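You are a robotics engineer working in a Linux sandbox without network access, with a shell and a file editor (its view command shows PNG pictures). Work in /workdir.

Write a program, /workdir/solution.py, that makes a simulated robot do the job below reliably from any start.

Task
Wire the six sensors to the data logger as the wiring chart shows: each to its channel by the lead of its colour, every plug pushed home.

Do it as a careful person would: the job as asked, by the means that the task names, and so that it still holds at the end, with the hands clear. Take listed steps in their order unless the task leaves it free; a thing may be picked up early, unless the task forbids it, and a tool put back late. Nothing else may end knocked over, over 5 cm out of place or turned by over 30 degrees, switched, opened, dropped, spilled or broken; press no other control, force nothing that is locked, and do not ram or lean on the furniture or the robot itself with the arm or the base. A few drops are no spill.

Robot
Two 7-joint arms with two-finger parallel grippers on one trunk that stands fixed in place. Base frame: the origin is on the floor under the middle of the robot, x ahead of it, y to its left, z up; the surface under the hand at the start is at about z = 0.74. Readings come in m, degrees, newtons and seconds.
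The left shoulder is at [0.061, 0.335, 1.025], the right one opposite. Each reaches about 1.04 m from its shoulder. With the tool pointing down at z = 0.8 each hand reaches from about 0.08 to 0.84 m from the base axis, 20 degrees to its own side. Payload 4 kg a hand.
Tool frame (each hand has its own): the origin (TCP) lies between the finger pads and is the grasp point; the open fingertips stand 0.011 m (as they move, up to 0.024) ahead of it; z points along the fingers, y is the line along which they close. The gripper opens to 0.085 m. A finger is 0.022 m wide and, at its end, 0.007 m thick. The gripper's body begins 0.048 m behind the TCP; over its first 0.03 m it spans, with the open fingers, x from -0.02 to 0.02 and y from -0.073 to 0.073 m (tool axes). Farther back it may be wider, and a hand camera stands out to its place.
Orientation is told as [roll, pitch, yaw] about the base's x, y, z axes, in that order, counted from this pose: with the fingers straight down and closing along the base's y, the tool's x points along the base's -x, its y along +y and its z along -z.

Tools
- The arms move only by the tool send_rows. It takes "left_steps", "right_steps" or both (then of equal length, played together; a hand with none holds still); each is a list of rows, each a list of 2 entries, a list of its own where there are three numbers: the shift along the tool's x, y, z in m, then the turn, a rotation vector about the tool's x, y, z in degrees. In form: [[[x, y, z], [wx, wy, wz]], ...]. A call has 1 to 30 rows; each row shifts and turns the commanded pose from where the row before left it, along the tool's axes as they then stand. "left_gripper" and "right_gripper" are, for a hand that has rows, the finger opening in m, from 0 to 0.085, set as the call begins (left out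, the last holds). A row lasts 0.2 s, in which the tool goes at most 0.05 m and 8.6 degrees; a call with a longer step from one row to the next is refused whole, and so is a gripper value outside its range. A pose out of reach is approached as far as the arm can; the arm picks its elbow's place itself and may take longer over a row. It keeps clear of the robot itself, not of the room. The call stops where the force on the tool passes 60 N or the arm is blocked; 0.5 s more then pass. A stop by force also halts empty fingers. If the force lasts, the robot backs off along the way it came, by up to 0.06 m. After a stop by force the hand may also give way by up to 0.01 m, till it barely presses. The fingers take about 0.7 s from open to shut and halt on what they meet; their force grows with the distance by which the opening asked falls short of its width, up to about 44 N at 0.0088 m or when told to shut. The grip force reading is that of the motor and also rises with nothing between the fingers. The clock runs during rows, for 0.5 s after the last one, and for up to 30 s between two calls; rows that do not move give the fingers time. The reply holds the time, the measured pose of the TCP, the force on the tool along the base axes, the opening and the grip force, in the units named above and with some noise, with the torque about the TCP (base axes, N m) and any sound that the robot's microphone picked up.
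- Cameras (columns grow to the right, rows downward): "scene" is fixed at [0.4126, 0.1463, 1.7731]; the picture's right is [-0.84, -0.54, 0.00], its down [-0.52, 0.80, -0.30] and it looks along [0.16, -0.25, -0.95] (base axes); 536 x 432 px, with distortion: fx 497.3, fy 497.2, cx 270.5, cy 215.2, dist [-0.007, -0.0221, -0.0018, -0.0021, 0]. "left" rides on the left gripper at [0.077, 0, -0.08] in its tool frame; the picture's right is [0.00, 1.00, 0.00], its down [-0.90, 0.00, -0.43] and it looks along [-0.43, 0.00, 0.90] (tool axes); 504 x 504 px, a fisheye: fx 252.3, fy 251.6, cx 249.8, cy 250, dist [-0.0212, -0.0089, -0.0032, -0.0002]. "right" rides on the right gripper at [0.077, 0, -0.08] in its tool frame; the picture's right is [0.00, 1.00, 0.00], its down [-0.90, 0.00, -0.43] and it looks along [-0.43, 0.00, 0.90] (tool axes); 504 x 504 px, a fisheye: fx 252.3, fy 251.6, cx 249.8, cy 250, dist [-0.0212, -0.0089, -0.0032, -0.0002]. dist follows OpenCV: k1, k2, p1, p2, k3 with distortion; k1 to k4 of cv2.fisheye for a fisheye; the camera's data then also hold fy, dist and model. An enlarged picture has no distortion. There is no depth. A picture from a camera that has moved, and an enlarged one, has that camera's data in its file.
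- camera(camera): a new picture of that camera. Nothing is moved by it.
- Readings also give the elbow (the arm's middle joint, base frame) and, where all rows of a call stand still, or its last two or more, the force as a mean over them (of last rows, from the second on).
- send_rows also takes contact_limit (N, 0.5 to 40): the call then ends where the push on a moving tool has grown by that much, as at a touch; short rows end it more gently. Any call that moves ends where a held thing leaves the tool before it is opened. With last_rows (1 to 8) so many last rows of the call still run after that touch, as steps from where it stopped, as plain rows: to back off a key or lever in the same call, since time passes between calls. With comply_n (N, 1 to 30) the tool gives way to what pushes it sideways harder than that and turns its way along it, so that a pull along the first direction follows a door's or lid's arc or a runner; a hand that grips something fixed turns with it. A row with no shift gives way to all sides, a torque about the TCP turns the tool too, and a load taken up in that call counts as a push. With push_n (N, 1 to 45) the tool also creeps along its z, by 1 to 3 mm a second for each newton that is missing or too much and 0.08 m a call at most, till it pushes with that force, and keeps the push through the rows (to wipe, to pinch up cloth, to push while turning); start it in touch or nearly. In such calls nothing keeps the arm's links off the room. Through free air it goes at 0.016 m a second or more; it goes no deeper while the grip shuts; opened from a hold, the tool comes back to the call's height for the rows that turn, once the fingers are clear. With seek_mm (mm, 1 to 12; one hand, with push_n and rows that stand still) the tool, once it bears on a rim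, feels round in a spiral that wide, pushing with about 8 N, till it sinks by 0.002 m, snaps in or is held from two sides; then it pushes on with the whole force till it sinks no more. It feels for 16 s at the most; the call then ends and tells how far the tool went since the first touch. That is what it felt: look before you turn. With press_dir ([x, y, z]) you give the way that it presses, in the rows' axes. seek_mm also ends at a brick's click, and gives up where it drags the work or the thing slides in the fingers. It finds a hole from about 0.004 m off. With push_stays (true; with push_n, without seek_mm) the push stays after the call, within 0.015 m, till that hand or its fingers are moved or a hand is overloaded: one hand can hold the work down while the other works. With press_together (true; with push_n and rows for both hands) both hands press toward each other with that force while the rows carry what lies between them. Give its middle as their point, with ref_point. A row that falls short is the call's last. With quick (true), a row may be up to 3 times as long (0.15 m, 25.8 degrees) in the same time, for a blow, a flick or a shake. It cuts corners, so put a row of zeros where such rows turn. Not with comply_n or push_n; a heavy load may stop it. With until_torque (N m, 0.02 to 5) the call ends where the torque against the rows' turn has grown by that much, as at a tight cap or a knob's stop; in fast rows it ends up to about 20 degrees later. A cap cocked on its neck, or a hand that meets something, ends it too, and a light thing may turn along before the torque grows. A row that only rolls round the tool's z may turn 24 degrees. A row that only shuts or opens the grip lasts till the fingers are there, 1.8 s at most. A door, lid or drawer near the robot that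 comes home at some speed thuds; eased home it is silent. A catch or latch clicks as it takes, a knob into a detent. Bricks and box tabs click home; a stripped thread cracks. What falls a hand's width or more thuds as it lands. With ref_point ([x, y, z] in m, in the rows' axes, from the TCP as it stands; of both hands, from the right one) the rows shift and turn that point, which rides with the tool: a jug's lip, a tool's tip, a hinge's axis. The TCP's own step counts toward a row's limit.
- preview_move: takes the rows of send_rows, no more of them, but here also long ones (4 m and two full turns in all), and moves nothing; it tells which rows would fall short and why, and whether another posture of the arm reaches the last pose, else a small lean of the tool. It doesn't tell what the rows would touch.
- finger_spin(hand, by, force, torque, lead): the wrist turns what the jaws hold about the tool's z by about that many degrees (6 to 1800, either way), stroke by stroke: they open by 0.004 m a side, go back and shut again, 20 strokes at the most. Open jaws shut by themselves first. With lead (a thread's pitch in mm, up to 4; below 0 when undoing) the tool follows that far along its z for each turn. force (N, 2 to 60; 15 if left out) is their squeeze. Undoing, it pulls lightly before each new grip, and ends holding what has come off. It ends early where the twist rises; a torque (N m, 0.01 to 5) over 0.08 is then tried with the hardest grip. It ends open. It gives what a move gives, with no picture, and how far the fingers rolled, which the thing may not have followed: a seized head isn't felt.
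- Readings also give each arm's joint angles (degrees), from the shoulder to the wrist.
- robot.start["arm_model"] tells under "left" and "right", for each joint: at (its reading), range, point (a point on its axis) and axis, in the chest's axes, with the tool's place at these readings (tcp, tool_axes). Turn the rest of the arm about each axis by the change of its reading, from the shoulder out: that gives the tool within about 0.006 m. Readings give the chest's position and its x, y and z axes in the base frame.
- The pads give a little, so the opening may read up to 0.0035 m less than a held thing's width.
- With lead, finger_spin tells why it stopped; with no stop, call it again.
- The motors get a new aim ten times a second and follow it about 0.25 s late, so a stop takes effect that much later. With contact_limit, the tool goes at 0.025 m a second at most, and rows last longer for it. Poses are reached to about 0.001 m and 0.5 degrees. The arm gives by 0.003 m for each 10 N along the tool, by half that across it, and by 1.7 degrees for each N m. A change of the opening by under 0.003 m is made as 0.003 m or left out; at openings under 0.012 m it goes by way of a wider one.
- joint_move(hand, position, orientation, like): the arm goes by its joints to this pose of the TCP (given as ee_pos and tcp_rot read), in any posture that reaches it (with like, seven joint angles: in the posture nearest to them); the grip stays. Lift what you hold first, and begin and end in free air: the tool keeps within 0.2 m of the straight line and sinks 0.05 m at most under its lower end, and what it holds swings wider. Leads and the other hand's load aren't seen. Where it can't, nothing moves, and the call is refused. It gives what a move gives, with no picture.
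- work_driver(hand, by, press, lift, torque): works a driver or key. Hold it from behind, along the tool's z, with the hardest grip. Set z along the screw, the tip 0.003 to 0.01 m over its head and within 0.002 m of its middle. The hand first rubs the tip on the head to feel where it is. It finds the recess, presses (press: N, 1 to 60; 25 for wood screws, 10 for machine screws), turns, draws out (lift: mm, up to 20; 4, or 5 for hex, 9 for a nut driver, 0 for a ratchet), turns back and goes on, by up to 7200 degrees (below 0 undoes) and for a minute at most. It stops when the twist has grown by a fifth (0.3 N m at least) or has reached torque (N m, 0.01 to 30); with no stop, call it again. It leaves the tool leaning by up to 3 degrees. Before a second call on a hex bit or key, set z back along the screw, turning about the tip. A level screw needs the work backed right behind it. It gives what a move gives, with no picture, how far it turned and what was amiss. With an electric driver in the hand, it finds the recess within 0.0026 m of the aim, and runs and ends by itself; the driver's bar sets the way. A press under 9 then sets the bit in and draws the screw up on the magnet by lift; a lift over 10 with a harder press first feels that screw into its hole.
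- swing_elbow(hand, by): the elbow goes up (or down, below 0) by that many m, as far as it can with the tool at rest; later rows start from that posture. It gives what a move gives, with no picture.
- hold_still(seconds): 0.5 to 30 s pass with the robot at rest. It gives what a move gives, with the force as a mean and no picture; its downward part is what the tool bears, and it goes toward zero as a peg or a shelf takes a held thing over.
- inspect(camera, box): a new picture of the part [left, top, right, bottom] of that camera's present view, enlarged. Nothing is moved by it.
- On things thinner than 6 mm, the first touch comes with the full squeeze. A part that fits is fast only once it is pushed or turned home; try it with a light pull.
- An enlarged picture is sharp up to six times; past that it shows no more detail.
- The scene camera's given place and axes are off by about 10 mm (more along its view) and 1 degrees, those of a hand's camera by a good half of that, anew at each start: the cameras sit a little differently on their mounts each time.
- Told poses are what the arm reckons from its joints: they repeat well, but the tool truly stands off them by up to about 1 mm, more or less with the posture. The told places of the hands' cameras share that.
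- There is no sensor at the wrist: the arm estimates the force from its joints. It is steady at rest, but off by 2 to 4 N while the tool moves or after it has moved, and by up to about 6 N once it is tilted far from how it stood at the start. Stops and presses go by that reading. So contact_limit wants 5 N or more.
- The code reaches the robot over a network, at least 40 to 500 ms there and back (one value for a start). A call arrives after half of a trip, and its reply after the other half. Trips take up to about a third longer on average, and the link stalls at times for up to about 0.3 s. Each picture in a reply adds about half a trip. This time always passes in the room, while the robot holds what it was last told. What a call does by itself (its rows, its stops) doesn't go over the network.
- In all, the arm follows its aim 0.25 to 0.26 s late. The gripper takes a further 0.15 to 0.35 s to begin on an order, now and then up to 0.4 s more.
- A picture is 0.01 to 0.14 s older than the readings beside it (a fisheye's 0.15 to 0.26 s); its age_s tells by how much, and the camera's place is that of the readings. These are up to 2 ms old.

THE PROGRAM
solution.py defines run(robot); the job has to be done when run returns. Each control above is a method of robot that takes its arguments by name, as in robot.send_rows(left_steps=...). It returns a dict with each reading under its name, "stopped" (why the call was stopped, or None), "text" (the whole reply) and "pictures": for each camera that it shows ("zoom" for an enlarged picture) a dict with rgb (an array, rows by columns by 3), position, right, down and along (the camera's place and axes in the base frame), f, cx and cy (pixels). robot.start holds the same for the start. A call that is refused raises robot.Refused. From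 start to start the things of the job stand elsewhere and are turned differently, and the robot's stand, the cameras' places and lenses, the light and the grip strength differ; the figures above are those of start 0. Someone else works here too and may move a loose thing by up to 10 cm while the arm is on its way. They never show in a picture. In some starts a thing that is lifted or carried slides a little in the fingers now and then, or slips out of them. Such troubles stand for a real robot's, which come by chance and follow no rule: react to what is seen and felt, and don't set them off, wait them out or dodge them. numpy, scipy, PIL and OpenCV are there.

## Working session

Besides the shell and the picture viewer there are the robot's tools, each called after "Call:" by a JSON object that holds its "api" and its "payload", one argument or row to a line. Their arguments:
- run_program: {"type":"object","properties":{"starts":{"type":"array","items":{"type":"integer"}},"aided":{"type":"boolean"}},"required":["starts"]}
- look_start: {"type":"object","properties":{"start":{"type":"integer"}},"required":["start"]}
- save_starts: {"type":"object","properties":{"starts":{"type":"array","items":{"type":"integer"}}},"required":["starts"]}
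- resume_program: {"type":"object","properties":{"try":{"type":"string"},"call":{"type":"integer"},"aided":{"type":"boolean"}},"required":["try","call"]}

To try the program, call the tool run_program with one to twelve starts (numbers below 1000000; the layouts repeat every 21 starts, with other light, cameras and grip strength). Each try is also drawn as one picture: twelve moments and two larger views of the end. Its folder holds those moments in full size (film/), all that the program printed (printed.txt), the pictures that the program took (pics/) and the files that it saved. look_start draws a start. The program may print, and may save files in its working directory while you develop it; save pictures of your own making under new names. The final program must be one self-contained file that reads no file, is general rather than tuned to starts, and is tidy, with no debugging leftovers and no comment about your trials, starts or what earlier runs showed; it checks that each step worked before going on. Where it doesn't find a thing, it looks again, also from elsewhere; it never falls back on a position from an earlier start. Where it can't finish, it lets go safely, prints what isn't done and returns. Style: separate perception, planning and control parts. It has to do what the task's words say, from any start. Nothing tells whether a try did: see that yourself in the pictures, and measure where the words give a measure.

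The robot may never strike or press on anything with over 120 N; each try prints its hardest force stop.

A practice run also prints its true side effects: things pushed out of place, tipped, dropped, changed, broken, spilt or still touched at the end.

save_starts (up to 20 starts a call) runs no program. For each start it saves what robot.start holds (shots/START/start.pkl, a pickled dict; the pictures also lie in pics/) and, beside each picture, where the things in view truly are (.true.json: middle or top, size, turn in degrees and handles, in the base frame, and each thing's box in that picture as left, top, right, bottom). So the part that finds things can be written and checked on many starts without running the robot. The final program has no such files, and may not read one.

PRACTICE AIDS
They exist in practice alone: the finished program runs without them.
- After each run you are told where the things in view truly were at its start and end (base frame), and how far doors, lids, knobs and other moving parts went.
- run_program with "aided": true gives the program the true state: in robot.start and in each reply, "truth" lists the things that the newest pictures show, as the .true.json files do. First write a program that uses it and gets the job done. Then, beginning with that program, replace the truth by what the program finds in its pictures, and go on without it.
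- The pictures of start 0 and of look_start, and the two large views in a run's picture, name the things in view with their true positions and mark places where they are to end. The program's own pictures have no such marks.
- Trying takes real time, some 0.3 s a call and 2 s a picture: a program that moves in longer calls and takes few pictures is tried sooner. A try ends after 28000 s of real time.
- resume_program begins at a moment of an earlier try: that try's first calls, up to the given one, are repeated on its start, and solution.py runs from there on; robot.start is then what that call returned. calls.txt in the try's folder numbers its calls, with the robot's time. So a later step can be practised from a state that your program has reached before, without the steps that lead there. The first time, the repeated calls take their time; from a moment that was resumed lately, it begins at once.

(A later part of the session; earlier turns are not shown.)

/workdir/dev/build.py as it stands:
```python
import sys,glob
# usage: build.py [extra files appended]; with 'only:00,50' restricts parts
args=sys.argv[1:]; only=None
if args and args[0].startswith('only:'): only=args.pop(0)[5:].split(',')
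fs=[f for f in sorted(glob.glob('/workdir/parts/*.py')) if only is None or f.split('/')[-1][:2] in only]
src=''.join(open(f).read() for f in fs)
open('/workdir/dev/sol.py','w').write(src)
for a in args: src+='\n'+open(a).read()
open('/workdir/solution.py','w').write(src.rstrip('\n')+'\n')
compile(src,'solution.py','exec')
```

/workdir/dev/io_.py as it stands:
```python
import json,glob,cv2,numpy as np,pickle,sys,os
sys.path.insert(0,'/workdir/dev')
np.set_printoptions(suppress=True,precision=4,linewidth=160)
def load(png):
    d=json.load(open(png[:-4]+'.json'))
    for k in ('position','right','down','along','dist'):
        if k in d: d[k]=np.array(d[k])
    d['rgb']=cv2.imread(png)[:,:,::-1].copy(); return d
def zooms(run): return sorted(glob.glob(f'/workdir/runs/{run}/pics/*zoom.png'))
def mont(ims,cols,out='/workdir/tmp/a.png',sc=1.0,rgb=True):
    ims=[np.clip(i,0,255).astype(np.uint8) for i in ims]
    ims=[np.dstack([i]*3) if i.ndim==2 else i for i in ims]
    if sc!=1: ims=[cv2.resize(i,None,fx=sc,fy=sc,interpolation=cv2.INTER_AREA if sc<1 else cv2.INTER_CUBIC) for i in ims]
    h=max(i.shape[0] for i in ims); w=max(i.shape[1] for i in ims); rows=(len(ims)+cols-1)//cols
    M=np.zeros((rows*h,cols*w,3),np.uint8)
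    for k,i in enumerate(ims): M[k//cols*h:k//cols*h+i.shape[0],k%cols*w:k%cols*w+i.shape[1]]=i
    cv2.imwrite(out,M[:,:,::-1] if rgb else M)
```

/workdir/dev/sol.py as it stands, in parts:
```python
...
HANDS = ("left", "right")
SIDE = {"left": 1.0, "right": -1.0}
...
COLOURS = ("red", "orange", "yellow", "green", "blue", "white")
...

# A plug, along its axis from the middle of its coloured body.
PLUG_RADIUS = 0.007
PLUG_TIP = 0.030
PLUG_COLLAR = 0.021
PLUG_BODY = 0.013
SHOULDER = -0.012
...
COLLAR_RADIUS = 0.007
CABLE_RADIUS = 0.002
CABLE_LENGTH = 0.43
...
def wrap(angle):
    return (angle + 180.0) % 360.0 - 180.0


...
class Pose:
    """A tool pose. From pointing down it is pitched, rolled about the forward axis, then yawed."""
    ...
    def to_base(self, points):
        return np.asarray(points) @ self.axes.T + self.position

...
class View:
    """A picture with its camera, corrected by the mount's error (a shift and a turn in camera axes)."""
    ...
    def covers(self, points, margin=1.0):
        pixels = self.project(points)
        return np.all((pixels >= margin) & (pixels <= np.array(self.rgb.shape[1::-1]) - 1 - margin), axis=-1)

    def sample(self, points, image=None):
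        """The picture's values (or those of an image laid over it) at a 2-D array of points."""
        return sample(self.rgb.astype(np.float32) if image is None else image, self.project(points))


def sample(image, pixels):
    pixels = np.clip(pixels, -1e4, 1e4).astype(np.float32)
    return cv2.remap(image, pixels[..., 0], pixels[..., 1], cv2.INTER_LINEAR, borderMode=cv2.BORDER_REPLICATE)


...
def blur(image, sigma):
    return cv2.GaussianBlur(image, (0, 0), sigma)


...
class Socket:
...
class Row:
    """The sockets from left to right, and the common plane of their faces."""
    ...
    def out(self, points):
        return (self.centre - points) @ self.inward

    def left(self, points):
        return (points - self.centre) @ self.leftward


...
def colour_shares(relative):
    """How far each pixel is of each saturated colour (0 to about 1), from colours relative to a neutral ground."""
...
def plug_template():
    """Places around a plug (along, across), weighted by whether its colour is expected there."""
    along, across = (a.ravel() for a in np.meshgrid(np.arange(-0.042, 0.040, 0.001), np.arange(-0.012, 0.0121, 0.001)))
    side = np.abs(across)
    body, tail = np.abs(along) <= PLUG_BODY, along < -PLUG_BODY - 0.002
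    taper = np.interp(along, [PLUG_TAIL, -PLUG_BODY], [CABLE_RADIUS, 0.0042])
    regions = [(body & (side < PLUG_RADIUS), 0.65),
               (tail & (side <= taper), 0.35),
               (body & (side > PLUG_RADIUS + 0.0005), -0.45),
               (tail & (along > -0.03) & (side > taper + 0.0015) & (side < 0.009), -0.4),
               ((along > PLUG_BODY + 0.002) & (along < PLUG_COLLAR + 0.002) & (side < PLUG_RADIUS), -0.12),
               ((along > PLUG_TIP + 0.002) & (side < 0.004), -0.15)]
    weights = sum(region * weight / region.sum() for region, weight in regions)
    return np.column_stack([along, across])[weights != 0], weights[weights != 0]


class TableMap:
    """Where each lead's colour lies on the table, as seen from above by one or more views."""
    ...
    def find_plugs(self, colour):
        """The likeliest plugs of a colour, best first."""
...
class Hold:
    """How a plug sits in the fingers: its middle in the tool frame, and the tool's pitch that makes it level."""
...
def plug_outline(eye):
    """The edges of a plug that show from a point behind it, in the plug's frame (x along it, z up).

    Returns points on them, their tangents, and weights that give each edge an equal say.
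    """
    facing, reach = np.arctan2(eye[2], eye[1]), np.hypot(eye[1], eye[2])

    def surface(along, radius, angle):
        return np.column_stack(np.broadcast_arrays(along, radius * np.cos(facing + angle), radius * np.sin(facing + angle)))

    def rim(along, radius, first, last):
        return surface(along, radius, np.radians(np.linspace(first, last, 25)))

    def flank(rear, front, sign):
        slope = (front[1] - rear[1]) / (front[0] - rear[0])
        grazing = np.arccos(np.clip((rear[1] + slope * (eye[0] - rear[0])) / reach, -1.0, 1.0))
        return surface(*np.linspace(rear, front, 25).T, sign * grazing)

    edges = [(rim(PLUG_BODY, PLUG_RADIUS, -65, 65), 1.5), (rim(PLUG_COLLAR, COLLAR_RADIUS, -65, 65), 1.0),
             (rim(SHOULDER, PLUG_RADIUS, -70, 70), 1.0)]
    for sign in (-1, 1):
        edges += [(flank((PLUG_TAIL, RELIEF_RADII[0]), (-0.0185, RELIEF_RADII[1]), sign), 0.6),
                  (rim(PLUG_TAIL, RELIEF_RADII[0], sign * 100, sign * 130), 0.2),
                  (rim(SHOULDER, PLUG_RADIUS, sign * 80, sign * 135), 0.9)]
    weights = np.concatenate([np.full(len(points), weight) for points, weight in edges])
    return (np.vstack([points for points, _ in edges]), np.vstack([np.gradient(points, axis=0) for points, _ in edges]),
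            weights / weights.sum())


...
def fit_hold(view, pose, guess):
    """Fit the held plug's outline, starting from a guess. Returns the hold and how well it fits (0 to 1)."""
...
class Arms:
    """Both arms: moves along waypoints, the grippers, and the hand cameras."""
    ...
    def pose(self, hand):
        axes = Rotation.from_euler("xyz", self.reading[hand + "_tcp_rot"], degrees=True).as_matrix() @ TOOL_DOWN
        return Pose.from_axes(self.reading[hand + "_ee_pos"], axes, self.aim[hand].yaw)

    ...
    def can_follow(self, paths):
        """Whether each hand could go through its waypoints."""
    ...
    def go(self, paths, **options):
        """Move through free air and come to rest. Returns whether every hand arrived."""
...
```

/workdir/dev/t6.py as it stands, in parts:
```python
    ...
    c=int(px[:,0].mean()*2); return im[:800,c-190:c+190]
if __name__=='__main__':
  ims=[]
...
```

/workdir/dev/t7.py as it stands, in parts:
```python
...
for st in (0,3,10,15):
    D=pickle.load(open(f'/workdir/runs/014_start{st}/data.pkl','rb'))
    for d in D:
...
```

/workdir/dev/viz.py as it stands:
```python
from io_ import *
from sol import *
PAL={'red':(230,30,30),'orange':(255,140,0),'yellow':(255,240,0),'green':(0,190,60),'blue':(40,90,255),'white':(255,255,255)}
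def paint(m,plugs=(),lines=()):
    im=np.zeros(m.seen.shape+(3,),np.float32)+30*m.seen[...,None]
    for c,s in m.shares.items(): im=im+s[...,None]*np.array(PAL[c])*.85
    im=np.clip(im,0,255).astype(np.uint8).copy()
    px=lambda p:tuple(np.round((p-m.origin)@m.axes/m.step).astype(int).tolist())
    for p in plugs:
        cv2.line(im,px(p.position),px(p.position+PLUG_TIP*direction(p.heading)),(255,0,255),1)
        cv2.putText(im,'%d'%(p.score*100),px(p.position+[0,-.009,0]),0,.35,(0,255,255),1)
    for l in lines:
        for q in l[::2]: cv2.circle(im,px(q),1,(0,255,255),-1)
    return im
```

Call:
{"api": "resume_program", "payload": {
  "try": "014_start0",
  "call": 135
}}

```text
start 0: the program ran to its end; ended at 182 s after 13 calls; force stops 0; side effects: wj green lead a is still touched; wj red lead is still touched; picture: runs/017_start0/film.png
truly, at the start (base frame, m): red lead middle [0.478, -0.126, 0.744]; red plug middle [0.589, -0.053, 0.747], turned -68.0 degrees; red plug middle [0.605, -0.112, 0.747], turned -73.0 degrees; green lead middle [0.493, 0.236, 0.743]; green plug middle [0.623, 0.239, 0.747], turned -102.0 degrees; green plug middle [0.611, 0.181, 0.747], turned -102.0 degrees; yellow lead middle [0.494, -0.316, 0.743]; yellow plug middle [0.623, -0.295, 0.747], turned -94.0 degrees; yellow plug middle [0.618, -0.356, 0.747], turned -94.0 degrees; blue lead middle [0.487, -0.488, 0.743]; blue plug middle [0.583, -0.401, 0.747], turned -61.0 degrees; blue plug middle [0.612, -0.453, 0.747], turned -61.0 degrees; white lead middle [0.417, 0.069, 0.743]; white plug middle [0.547, 0.07, 0.747], turned -103.0 degrees; white plug middle [0.534, 0.011, 0.747], turned -103.0 degrees; orange lead middle [0.495,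 -0.19, 0.744]
truly, at the end (base frame, m): red lead middle [0.596, 0.127, 0.767]; red plug middle [0.687, 0.25, 0.787], turned -89.0 degrees; red plug middle [0.668, -0.057, 0.747], turned -139.0 degrees; green lead middle [0.497, 0.24, 0.763]; green plug middle [0.622, 0.244, 0.814], turned -101.0 degrees; green plug middle [0.611, 0.18, 0.747], turned -104.0 degrees; yellow lead middle [0.563, -0.159, 0.753]; yellow plug middle [0.688, -0.03, 0.785], turned -90.0 degrees; yellow plug middle [0.614, -0.349, 0.747], turned -146.0 degrees; blue lead middle [0.487, -0.488, 0.743]; blue plug middle [0.583, -0.401, 0.747], turned -61.0 degrees; blue plug middle [0.612, -0.453, 0.747], turned -61.0 degrees; white lead middle [0.526, -0.163, 0.753]; white plug middle [0.54, 0.014, 0.747], turned -30.0 degrees; white plug middle [0.687, -0.23, 0.785], turned -90.0 degrees; orange lead middle [0.552, -0.371, 0.753]
start [0.6168 0.242  0.7907] [-11.7  -9.8   0.1] [-15.6, 53.3, -42.9, 90.9, 50.0, 45.2, 144.7] [0.9, 1.5, -0.8] [0.38, 0.427, 1.2801] 0.0275 None
down [0.6172 0.241  0.7663] [-11.7 -10.1   0. ] [-14.8, 55.2, -40.8, 91.8, 52.2, 41.9, 142.8] [1.3, 1.1, 6.1] [0.39, 0.4239, 1.2679] 0.0279 None
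time_s: 170.3
left_ee_pos: [0.6172, 0.241, 0.7663]
left_tcp_rot: [0.0, -10.1, -11.7]
left_force: [1.3, 1.1, 6.1]
left_wrist_torque: [-0.36, 0.02, -0.13]
left_opening: 0.0279
left_grip_force: 0.1
left_joint angles: [-14.8, 55.2, -40.8, 91.8, 52.2, 41.9, 142.8]
left_elbow: [0.39, 0.4239, 1.2679]
right_ee_pos: [0.4198, -0.2504, 1.1006]
right_tcp_rot: [0.0, 0.1, -14.9]
right_force: [1.2, -1.4, -1.0]
right_wrist_torque: [0.3, 0.16, 0.02]
right_opening: 0.0847
right_grip_force: 0.1
right_joint angles: [-42.3, 26.4, -84.0, 86.5, 26.1, 90.6, 124.3]
right_elbow: [0.1871, -0.4601, 1.4051]
left joints al
shut [0.6176 0.2394 0.7668] [-11.9 -10.5  -0.4] [-14.9, 55.1, -41.0, 92.1, 52.2, 41.3, 142.8] [2.0, -1.1, 6.1] [0.3889, 0.425, 1.2691] 0.0156 None
lift [0.6159 0.2412 0.7835] [-11.7 -10.1  -0.1] [-15.5, 53.7, -42.3, 91.7, 50.7, 43.7, 144.0] [-0.1, 1.3, -1.2] [0.3819, 0.427, 1.278] 0.0153 None
lift [0.617  0.243  0.8325] [-11.3  -9.7   0.1] [-17.2, 50.0, -46.0, 89.1, 46.4, 50.2, 147.5] [5.1, 4.0, -9.5] [0.3631, 0.431, 1.2992] 0.0153 None
```

```bash
cd /workdir && ls runs/017_start0/pics | tail -20 && python - <<'EOF'
import sys; sys.path.insert(0,'dev')
from io_ import *
z=zooms('017_start0')
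print(z[-6:])
z0=zooms('014_start0')
ims=[load(p)['rgb'] for p in z[-5:]]
ims.append(load(sorted(glob.glob('runs/017_start0/pics/*scene.png'))[-1])['rgb'])
mont(ims,3,sc=0.8)
EOF
```

```text
162_left.json
162_left.png
163_right.json
163_right.png
164_zoom.json
164_zoom.png
167_zoom.json
167_zoom.png
169_zoom.json
169_zoom.png
170_scene.json
170_scene.png
172_zoom.json
172_zoom.png
175_zoom.json
175_zoom.png
['/workdir/runs/017_start0/pics/164_zoom.png', '/workdir/runs/017_start0/pics/167_zoom.png', '/workdir/runs/017_start0/pics/169_zoom.png', '/workdir/runs/017_start0/pics/172_zoom.png', '/workdir/runs/017_start0/pics/175_zoom.png']
```

View /workdir/tmp/a.png

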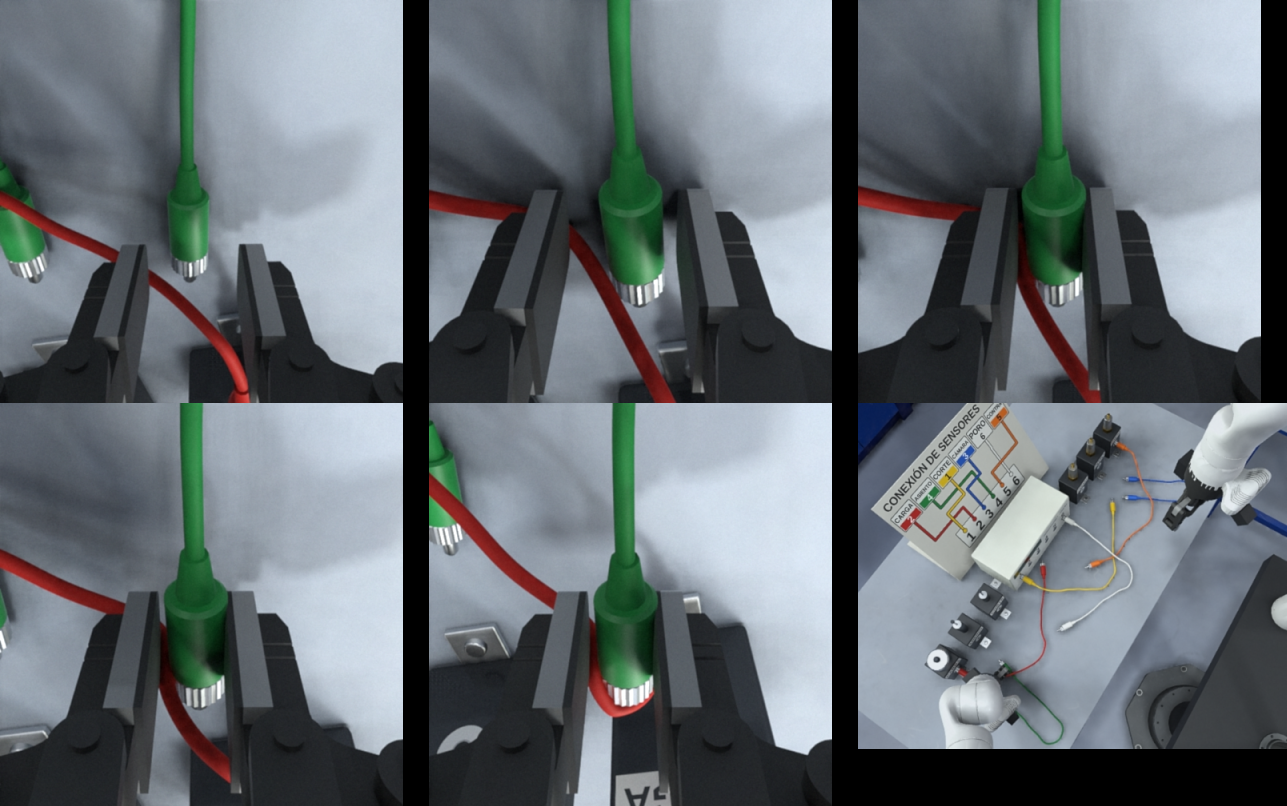

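```bash
cd /workdir
cat > dev/t_flip.py <<'EOF'
def run(robot):
    a=Arms(robot); log=open('log.txt','w')
    def P(*x): print(*x,file=log,flush=True)
    def J(h): return a.reading[h+'_joint angles']
    def tour(h):
        s=SIDE[h]
        for p in [Pose([.5,s*.24,1.08]),Pose([.62,s*.35,.86],0,-10),Pose([.62,s*.35,.86],-s*70,-10),Pose([.58,s*.1,.86],-s*110,-10),Pose([.58,s*.1,.86],s*110,-10),Pose([.62,-s*.12,.86],0,-10),Pose([.5,-s*.2,.86],s*60,-10),Pose([.5,-s*.2,.86],-s*60,-10),Pose([.45,s*.5,.86],-s*60,-10),Pose([.42,s*.55,1.1],s*15)]:
            ok=a.can_follow({h:[p]})
            got=ok and a.go({h:[p]})
            P(h,p.position,p.yaw,ok,got,J(h),a.reading[h+'_elbow'])
    a.go({h:[Pose([.42,SIDE[h]*.55,1.1],SIDE[h]*15)] for h in HANDS})
    tour('left')
    for h in HANDS:
        for pitch,pos in ((0,[.42,.55,1.1]),(-45,[.55,.5,1.15]),(-80,[.65,.45,1.25])):
            p=Pose([pos[0],SIDE[h]*pos[1],pos[2]],SIDE[h]*15,pitch)
            P('to',pitch,a.go({h:[p]}),J(h))
            j=np.array(J(h)); j[4]=wrap(j[4]+180); j[5]*=-1; j[6]=wrap(j[6]+180)
            try:
                a.reading=robot.joint_move(hand=h,position=a.reading[h+'_ee_pos'],orientation=a.reading[h+'_tcp_rot'],like=j.tolist())
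                P('flipped',j,J(h),a.reading['stopped'],a.reading['time_s']); a.aim[h]=a.pose(h)
                if J(h)[5]<0: break
            except robot.Refused as e: P('refused',e)
        a.go({h:[Pose([.42,SIDE[h]*.55,1.1],SIDE[h]*15)]}); P('back',J(h))
        tour(h)
EOF
python dev/build.py dev/t_flip.py
```

```text
(no output)
```

Call:
{"api": "run_program", "payload": {
  "starts": [0]
}}

```text
start 0: the program ran to its end; ended at 136 s after 64 calls; force stops 0; side effects: none; picture: runs/018_start0/film.png
truly, at the start (base frame, m): red lead middle [0.478, -0.126, 0.744]; red plug middle [0.589, -0.053, 0.747], turned -68.0 degrees; red plug middle [0.605, -0.112, 0.747], turned -73.0 degrees; green lead middle [0.493, 0.236, 0.743]; green plug middle [0.623, 0.239, 0.747], turned -102.0 degrees; green plug middle [0.611, 0.181, 0.747], turned -102.0 degrees; yellow lead middle [0.494, -0.316, 0.743]; yellow plug middle [0.623, -0.295, 0.747], turned -94.0 degrees; yellow plug middle [0.618, -0.356, 0.747], turned -94.0 degrees; blue lead middle [0.487, -0.488, 0.743]; blue plug middle [0.583, -0.401, 0.747], turned -61.0 degrees; blue plug middle [0.612, -0.453, 0.747], turned -61.0 degrees; white lead middle [0.417, 0.069, 0.743]; white plug middle [0.547, 0.07, 0.747], turned -103.0 degrees; white plug middle [0.534, 0.011, 0.747], turned -103.0 degrees; orange lead middle [0.495, -0.19, 0.744]
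truly, at the end (base frame, m): red lead middle [0.478, -0.126, 0.744]; red plug middle [0.589, -0.053, 0.747], turned -68.0 degrees; red plug middle [0.605, -0.112, 0.747], turned -73.0 degrees; green lead middle [0.493, 0.236, 0.743]; green plug middle [0.623, 0.239, 0.747], turned -102.0 degrees; green plug middle [0.611, 0.181, 0.747], turned -102.0 degrees; yellow lead middle [0.494, -0.316, 0.743]; yellow plug middle [0.623, -0.295, 0.747], turned -94.0 degrees; yellow plug middle [0.618, -0.356, 0.747], turned -94.0 degrees; blue lead middle [0.487, -0.488, 0.743]; blue plug middle [0.583, -0.401, 0.747], turned -61.0 degrees; blue plug middle [0.612, -0.453, 0.747], turned -61.0 degrees; white lead middle [0.417, 0.069, 0.743]; white plug middle [0.547, 0.07, 0.747], turned -103.0 degrees; white plug middle [0.534, 0.011, 0.747], turned -103.0 degrees; orange lead middle [0.495, -0.19, 0.744]
```

```bash
cd /workdir && cat runs/018_start0/log.txt
```

```text
left [0.5  0.24 1.08] 0.0 True True [-26.0, 32.1, -66.6, 75.7, 29.1, 90.2, 143.2] [0.2518, 0.4341, 1.384]
left [0.62 0.35 0.86] 0 True True [-32.0, 50.5, -54.6, 88.7, 50.8, 56.1, 144.0] [0.328, 0.5069, 1.296]
left [0.62 0.35 0.86] -70.0 False False [-32.0, 50.5, -54.6, 88.7, 50.8, 56.1, 144.0] [0.328, 0.5069, 1.296]
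left [0.58 0.1  0.86] -110.0 False False [-32.0, 50.5, -54.6, 88.7, 50.8, 56.1, 144.0] [0.328, 0.5069, 1.296]
left [0.58 0.1  0.86] 110.0 True True [15.8, 52.7, -25.8, 64.1, 27.0, 76.4, 27.4] [0.382, 0.245, 1.282]
left [ 0.62 -0.12  0.86] 0 True True [30.4, 66.8, -43.2, 38.4, 47.7, 78.5, 122.9] [0.396, 0.141, 1.1952]
left [ 0.5  -0.2   0.86] 60.0 True True [49.6, 71.9, -32.4, 20.5, 39.3, 95.5, 59.9] [0.323, 0.0299, 1.1589]
left [ 0.5  -0.2   0.86] -60.0 True True [30.2, 64.7, -56.7, 54.7, 52.7, 71.2, 165.4] [0.391, 0.147, 1.21]
left [0.45 0.5  0.86] -60.0 False False [30.2, 64.7, -56.7, 54.7, 52.7, 71.2, 165.4] [0.391, 0.147, 1.21]
left [0.42 0.55 1.1 ] 15.0 True True [-74.8, 32.1, -77.0, 77.5, 31.1, 93.9, 167.5] [0.1069, 0.5431, 1.385]
to 0 True [-74.8, 32.1, -77.0, 77.6, 31.1, 93.9, 167.4]
flipped [ -74.8   32.1  -77.    77.6 -148.9  -93.9  -12.6] [-74.6, 31.1, -75.2, 77.7, -150.3, -93.2, -11.5] None 42.0
back [-74.4, 31.1, -75.1, 77.4, -150.2, -93.4, -11.4]
left [0.5  0.24 1.08] 0.0 True True [-26.5, 32.7, -68.7, 76.1, -149.5, -90.5, -38.1] [0.2551, 0.438, 1.382]
left [0.62 0.35 0.86] 0 True True [-33.0, 51.9, -57.3, 88.6, -126.8, -57.9, -37.2] [0.3298, 0.515, 1.2891]
left [0.62 0.35 0.86] -70.0 True True [-39.4, 65.0, -74.8, 79.5, -123.6, -72.9, 37.1] [0.3459, 0.5781, 1.2081]
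left [0.58 0.1  0.86] -110.0 True True [-11.7, 68.0, -77.4, 74.4, -122.4, -78.5, 52.2] [0.4379, 0.4191, 1.188]
left [0.58 0.1  0.86] 110.0 True True [15.5, 52.9, -26.7, 64.2, -152.4, -76.7, -152.9] [0.3831, 0.247, 1.281]
left [ 0.62 -0.12  0.86] 0 True True [30.1, 66.9, -44.5, 39.1, -131.2, -78.4, -57.5] [0.3969, 0.143, 1.1941]
left [ 0.5  -0.2   0.86] 60.0 True True [49.3, 72.2, -35.9, 21.0, -137.4, -95.8, -120.8] [0.3248, 0.0309, 1.1572]
left [ 0.5  -0.2   0.86] -60.0 True True [29.6, 65.5, -59.2, 54.9, -125.4, -72.1, -15.3] [0.3947, 0.1489, 1.204]
left [0.45 0.5  0.86] -60.0 True True [-73.5, 57.2, -77.8, 105.1, -127.0, -64.2, 39.6] [0.1491, 0.6689, 1.258]
left [0.42 0.55 1.1 ] 15.0 True True [-72.9, 28.6, -69.8, 77.3, -153.4, -92.0, -8.4] [0.1079, 0.52, 1.3971]
to 0 True [-75.7, 37.0, -85.8, 77.6, 37.4, 97.5, 161.8]
flipped [ -75.7   37.   -85.8   77.6 -142.6  -97.5  -18.2] [-75.8, 35.8, -84.0, 77.6, -144.1, -96.6, -16.8] None 98.4
back [-75.6, 35.7, -83.7, 77.6, -144.2, -96.5, -17.3]
right [ 0.5  -0.24  1.08] 0.0 True True [-28.0, 36.2, -75.3, 75.7, -145.2, -93.1, -42.2] [0.2701, -0.453, 1.3679]
right [ 0.62 -0.35  0.86] 0 True True [-34.8, 55.0, -63.0, 88.3, -122.0, -61.7, -40.2] [0.3347, -0.532, 1.271]
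right [ 0.62 -0.35  0.86] 70.0 True True [-39.8, 67.1, -78.3, 79.3, -120.5, -75.4, 35.1] [0.349, -0.5848, 1.1938]
right [ 0.58 -0.1   0.86] 110.0 True True [-11.9, 70.2, -80.9, 73.9, -119.2, -81.1, 50.7] [0.443, -0.4219, 1.173]
right [ 0.58 -0.1   0.86] -110.0 True True [12.8, 54.3, -33.2, 64.1, -147.3, -78.3, -155.9] [0.3929, -0.261, 1.273]
right [0.62 0.12 0.86] 0 True True [29.2, 67.9, -48.8, 39.0, -126.7, -79.6, -58.9] [0.4019, -0.1468, 1.1879]
right [0.5  0.2  0.86] -60.0 True True [48.6, 72.8, -40.8, 20.6, -133.0, -96.4, -121.4] [0.33, -0.034, 1.153]
right [0.5  0.2  0.86] 60.0 True True [29.2, 66.8, -62.2, 54.4, -122.2, -73.7, -16.3] [0.3999, -0.1499, 1.1959]
right [ 0.45 -0.5   0.86] 60.0 True True [-74.2, 60.2, -81.8, 105.6, -123.3, -67.2, 36.2] [0.1481, -0.6819, 1.239]
right [ 0.42 -0.55  1.1 ] -15.0 True True [-74.5, 31.2, -75.5, 77.3, -149.9, -93.6, -11.7] [0.1071, -0.5379, 1.388]
```

```bash
cd /workdir
cat > dev/r14.py <<'EOF'
from viz import *
def load14(st):
    D=pickle.load(open(f'/workdir/runs/014_start{st}/data.pkl','rb'))
    err={d['hand']:d['err'] for d in D}
    l=open(f'/workdir/runs/014_start{st}/log.txt').readline()
    c=np.array(l[1:l.index(']')].split(),float)
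    L=[.38,.29,.2,.1,.06,.02,-.02,-.06,-.1,-.2,-.29,-.38]; cols={x[0]:x for x in COLOURS}
    row=Row([Socket('sensor' if abs(y)>.15 else 'channel',c+[0,y,0],cols[k]) for y,k in zip(L,'rgyyrbgowbwo')],c,0.,.333)
    P=[load(p) for p in zooms(f'014_start{st}')]
    ov=[p for p in P if abs(p['position'][2]-1.16)<.006 and abs(p['along'][2]+.9)<.02]
    pairs=[[View(ov[i],err['left']),View(ov[i+1],err['right'])] for i in range(0,len(ov),2)]
    return row,err,pairs,P
if __name__=='__main__':
    ims=[]
    for st in (3,10):
        row,err,pairs,P=load14(st); print(len(pairs))
        v=pairs[0][0]
        m=TableMap(row,pairs[0],(0,.333),(-.6,.6),.001)
        img=blur(v.sample(m.points),.5); seen=v.covers(m.points)&(row.out(m.points)<.329)
        table=np.median(img[seen],axis=0); rel=img/table
        g=colour_shares(rel)['green']; sel=seen&(g>.2)
        print(table,np.percentile(g[sel],[10,30,50,70,85,95]),np.median(rel[seen&(g>np.percentile(g[sel],70))],axis=0),np.percentile(np.ptp(rel[sel],axis=-1),[10,50,90]))
        ims+=[img[:,:600],paint(m)[:,:600]]
    mont(ims,2)
EOF
python dev/build.py; python dev/r14.py
```

```text
7
[151.0027 165.2274 186.0793] [0.2708 0.437  0.6068 0.7341 0.8401 0.9373] [0.3776 0.784  0.4665] [0.1294 0.2961 0.4261]
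7
[136.7601 148.6341 170.5398] [0.2669 0.4478 0.642  0.7863 0.8974 1.0474] [0.3484 0.7917 0.4548] [0.1301 0.3163 0.4703]
```

View /workdir/tmp/a.png

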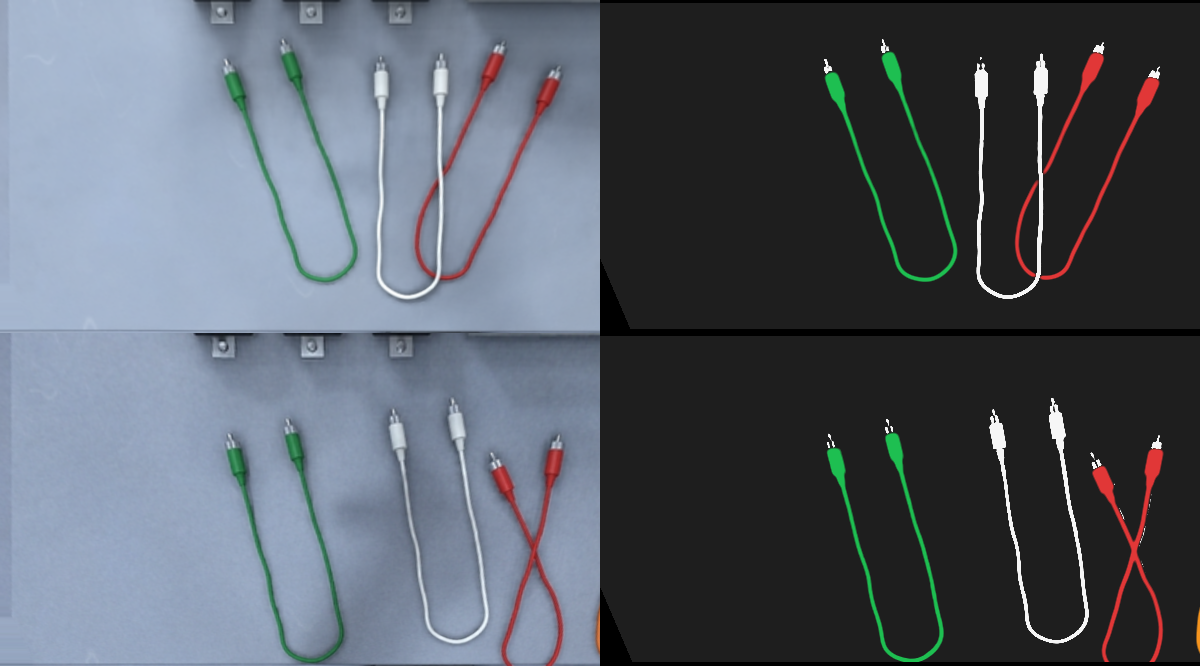

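```bash
cd /workdir && cat > dev/t8.py <<'EOF'
from r14 import *
ims=[]
for st,k in ((3,4),(3,6),(15,6)):
    row,err,pairs,P=load14(st)
    m=TableMap(row,pairs[k],(0,.333),(-.6,.6),.001)
    pl=[p for c in COLOURS for p in m.find_plugs(c)]
    img=np.where((row.left(m.points)>0)[...,None],pairs[k][0].sample(m.points),pairs[k][1].sample(m.points))
    ims+=[img[:,150:1050],paint(m,pl)[:,150:1050]]
mont(ims,2,sc=.9)
EOF
python dev/t8.py
```

```text
(no output)
```

View /workdir/tmp/a.png

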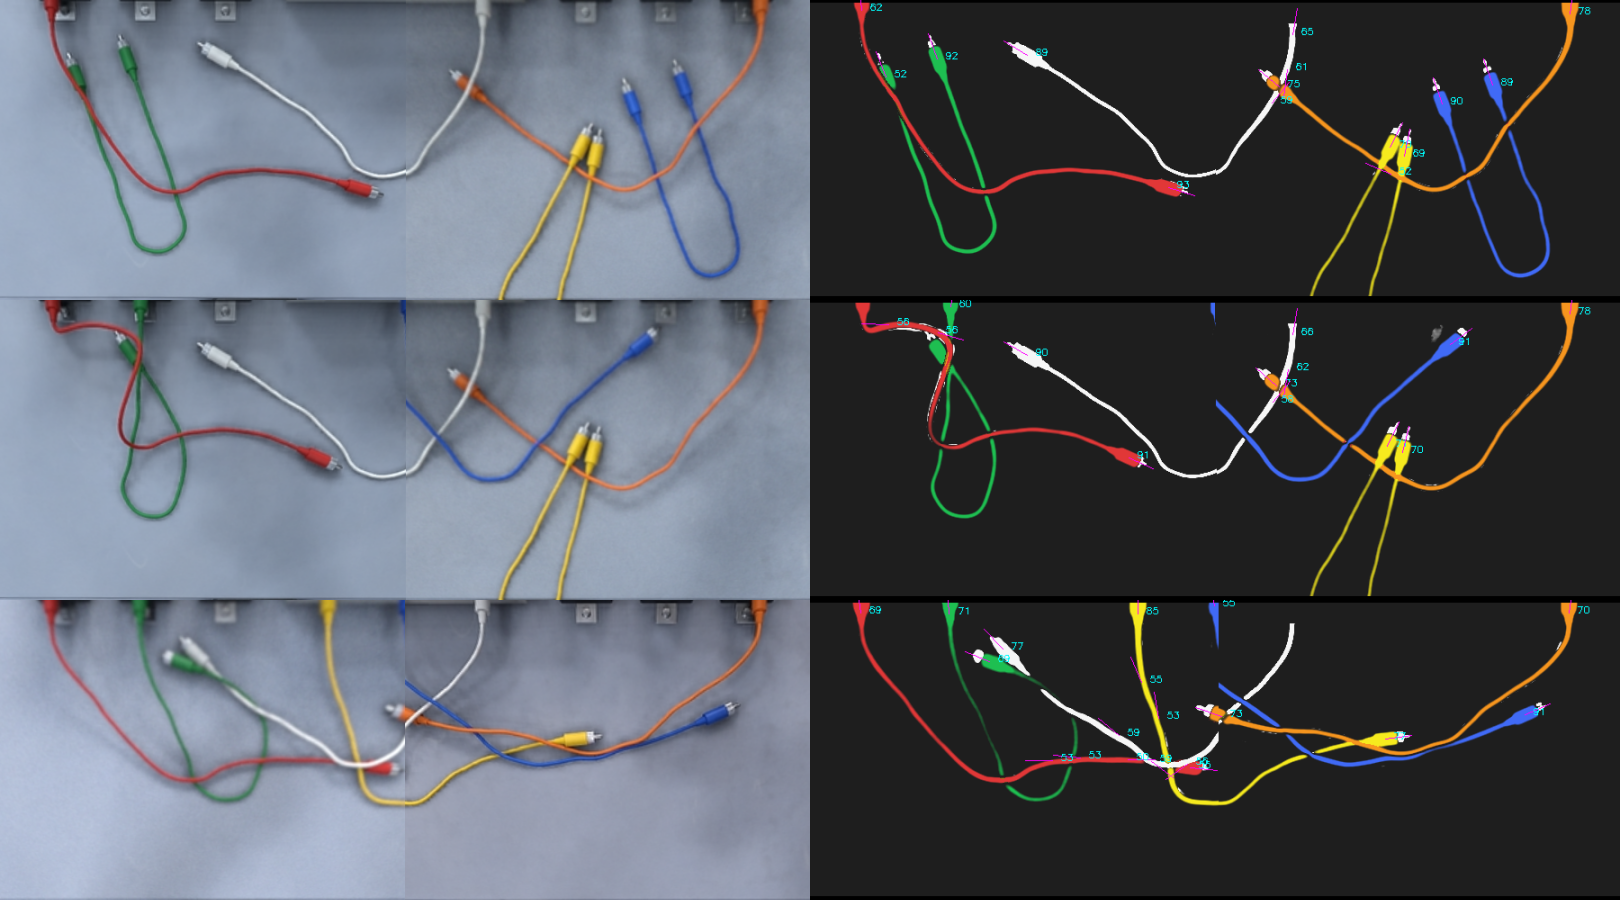

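```bash
cd /workdir && python - <<'EOF'
s=open('parts/00_head.py').read()
old=s[s.index("# A plug, along"):s.index("CABLE_RADIUS")]
new='''# A plug: places along its axis, from the middle of its coloured body, and radii.
PIN_TIP = 0.030
COLLAR_FRONT = 0.021
BODY_FRONT = 0.0121
SHOULDER = -0.0117
RELIEF_STEP = -0.0185
PLUG_TAIL = -0.0237
PLUG_RADIUS = 0.007
COLLAR_RADIUS = 0.00635
RELIEF_RADII = (0.003, 0.0037)
'''
s=s.replace(old,new); open('parts/00_head.py','w').write(s)
import re,glob
for f in glob.glob('parts/*.py')+glob.glob('dev/*.py'):
    t=open(f).read()
    t2=t.replace('PLUG_TIP','PIN_TIP').replace('PLUG_COLLAR','COLLAR_FRONT')
    if '35_' in f: t2=t2.replace('PLUG_BODY','BODY_FRONT').replace('(-0.0185,','(RELIEF_STEP,')
    if '30_' in f: t2=t2.replace('PLUG_BODY','half_length').replace('''    along, across = (a.ravel()''','''    half_length = BODY_FRONT + 0.001
    along, across = (a.ravel()''')
    if t2!=t: open(f,'w').write(t2)
EOF
python dev/build.py; cat > dev/t9.py <<'EOF'
from io_ import *
from sol import *
for st in (0,3,10,15):
    D=pickle.load(open(f'/workdir/runs/014_start{st}/data.pkl','rb'))
    out={}
    for d in D:
        if d['opening']<.01 or d['tag']=='near': continue
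        v=View(d['pic'],d['err']); pose=Pose(**d['pose'])
        h,s=fit_hold(v,pose,Hold(d['held'],-10.))
        t='%s %s %.0f %.2f'%(d['tag'][0],((h.centre-d['held'])*1000).round(1),h.pitch,s)
        if d['tag']=='in': t+=' seat '+str(((pose.to_base(h.centre)-d['sock'])*1000+[21,0,0]).round(1))
        out.setdefault((d['colour'][0],d['hand'][0]),[]).append(t)
    for k,v in out.items(): print(st,*k,' | '.join(v))
EOF
python dev/t9.py
```

```text
0 r l l [ 1.8  0.2 -0.1] -10 0.73 | s [1.6 0.2 0.1] -9 0.71 | i [ 2.3  0.4 -0.5] -9 0.73 seat [ 0.8 -0.3 -0.3]
0 o r l [ 0.6 -0.2  0.9] -9 0.64 | s [-0.1 -0.4  1.4] -9 0.67 | i [-0.1 -0.3  1.6] -9 0.68 seat [ 1.7 -0.4 -1.4]
0 y r l [ 1.1 -0.4  0.8] -10 0.72 | s [0.5 0.2 1. ] -9 0.69 | i [ 1.2 -0.3  0.9] -10 0.73 seat [ 1.1 -0.6 -0.8]
0 w r l [ 2.4 -0.2 -0.3] -10 0.61 | s [ 2.5 -0.1 -0.2] -10 0.67 | i [ 2.5 -0.3 -0.4] -10 0.77 seat [-0.9 -0.2  0.1]
0 b r l [ 2.1 -0.2 -0.4] -10 0.73 | s [ 1.9 -0.1  0.2] -10 0.69 | i [ 2.3  0.1 -0.2] -10 0.72 seat [ 0.4 -0.2 -0. ]
3 r l l [ 1.2 -0.3  0.9] -9 0.69 | s [ 0.9 -0.4  0.5] -9 0.68 | i [ 1.3 -0.7  0.4] -9 0.71 seat [-0.3  0.2 -0.5]
3 o r l [ 1.4 -0.3  0.4] -10 0.73 | s [ 1.5 -0.1  0.1] -10 0.73 | i [ 2.1 -0.3 -0.5] -11 0.74 seat [-0.4  0.1  0.7]
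3 w l l [ 2.6 -0.6  0. ] -10 0.59 | s [ 2.5 -0.4 -0.1] -10 0.66 | i [ 3.1 -0.4 -0. ] -10 0.76 seat [-4.9  0.2 -0.3]
3 g l l [ 0.8 -0.2  1.2] -9 0.57 | s [-2.5 -0.6  4.5] -8 0.52 | i [-0.1 -0.7  1.9] -9 0.54 seat [ 1.4  0.1 -1.7]
3 b r l [ 2.  -0.2 -1. ] -10 0.73 | s [ 1.5 -0.4 -0.3] -10 0.66 | i [ 2.1 -0.2 -0.3] -10 0.71 seat [ 0.8  0.1 -0. ]
10 r l l [ 2.2 -0.1  0.5] -10 0.73 | s [ 2.1 -0.2  0.5] -10 0.72 | i [ 2.3 -0.2  0.3] -10 0.73 seat [ 0.9  0.4 -0.9]
10 o r l [ 0.4 -0.1  0. ] -10 0.73 | s [ 0.5  0.2 -0.2] -10 0.73 | i [ 0.5  0.1 -0.5] -12 0.76 seat [ 1.8 -0.3  1.2]
10 y r l [1.  0.1 0.5] -11 0.60 | s [0.8 0.1 0.4] -11 0.68 | i [0.6 0.2 0.4] -10 0.70 seat [ 2.7 -0.4  0.2]
10 w r l [ 1.  -0.1  0.1] -10 0.51 | s [ 1.1  0.2 -0.4] -11 0.64 | i [ 1.6  0.4 -0.7] -11 0.70 seat [1.1 0.4 0.8]
10 g l l [ 1.  -0.   1.4] -10 0.68 | s [ 1.1 -0.   1.5] -10 0.66 | i [ 1.3 -0.3  0.7] -9 0.70 seat [ 0.3  0.3 -1.4]
10 b r l [ 0.2 -0.   0.1] -10 0.70 | s [ 0.4  0.  -0.1] -10 0.65 | i [ 0.3 -0.  -0. ] -10 0.70 seat [ 1.5 -0.2  0.3]
15 r l l [1.2 1.3 0.5] -10 0.69 | s [ 1.2  1.2 -0. ] -10 0.69 | i [ 1.6  1.3 -0.1] -10 0.69 seat [0.6 0.3 0. ]
15 o r l [ 1.1  1.  -0.3] -10 0.74 | s [ 1.4  1.4 -0.2] -10 0.74 | i [ 1.6  1.  -0.4] -10 0.74 seat [1.3 0.8 0.3]
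15 y r l [0.1 0.9 0.1] -10 0.63 | s [ 0.5  1.1 -0. ] -10 0.68 | i [ 0.6  1.3 -0.3] -10 0.74 seat [2.  0.3 0. ]
15 w r l [ 1.9  0.9 -0.4] -11 0.60 | s [ 1.7  1.2 -0.6] -11 0.59 | i [ 1.9  1.1 -0.8] -11 0.70 seat [1.3 1.  1. ]
15 g l l [0.5 1.3 0.3] -10 0.66 | s [0.7 1.  0.5] -10 0.64 | i [ 1.1  1.4 -0. ] -10 0.65 seat [-0.2  0.1 -0.1]
15 b r l [ 0.6  1.2 -0.2] -10 0.73 | s [ 0.5  1.2 -0.3] -10 0.67 | i [ 1.1  1.2 -0.4] -10 0.73 seat [1.4 0.5 0.2]
```

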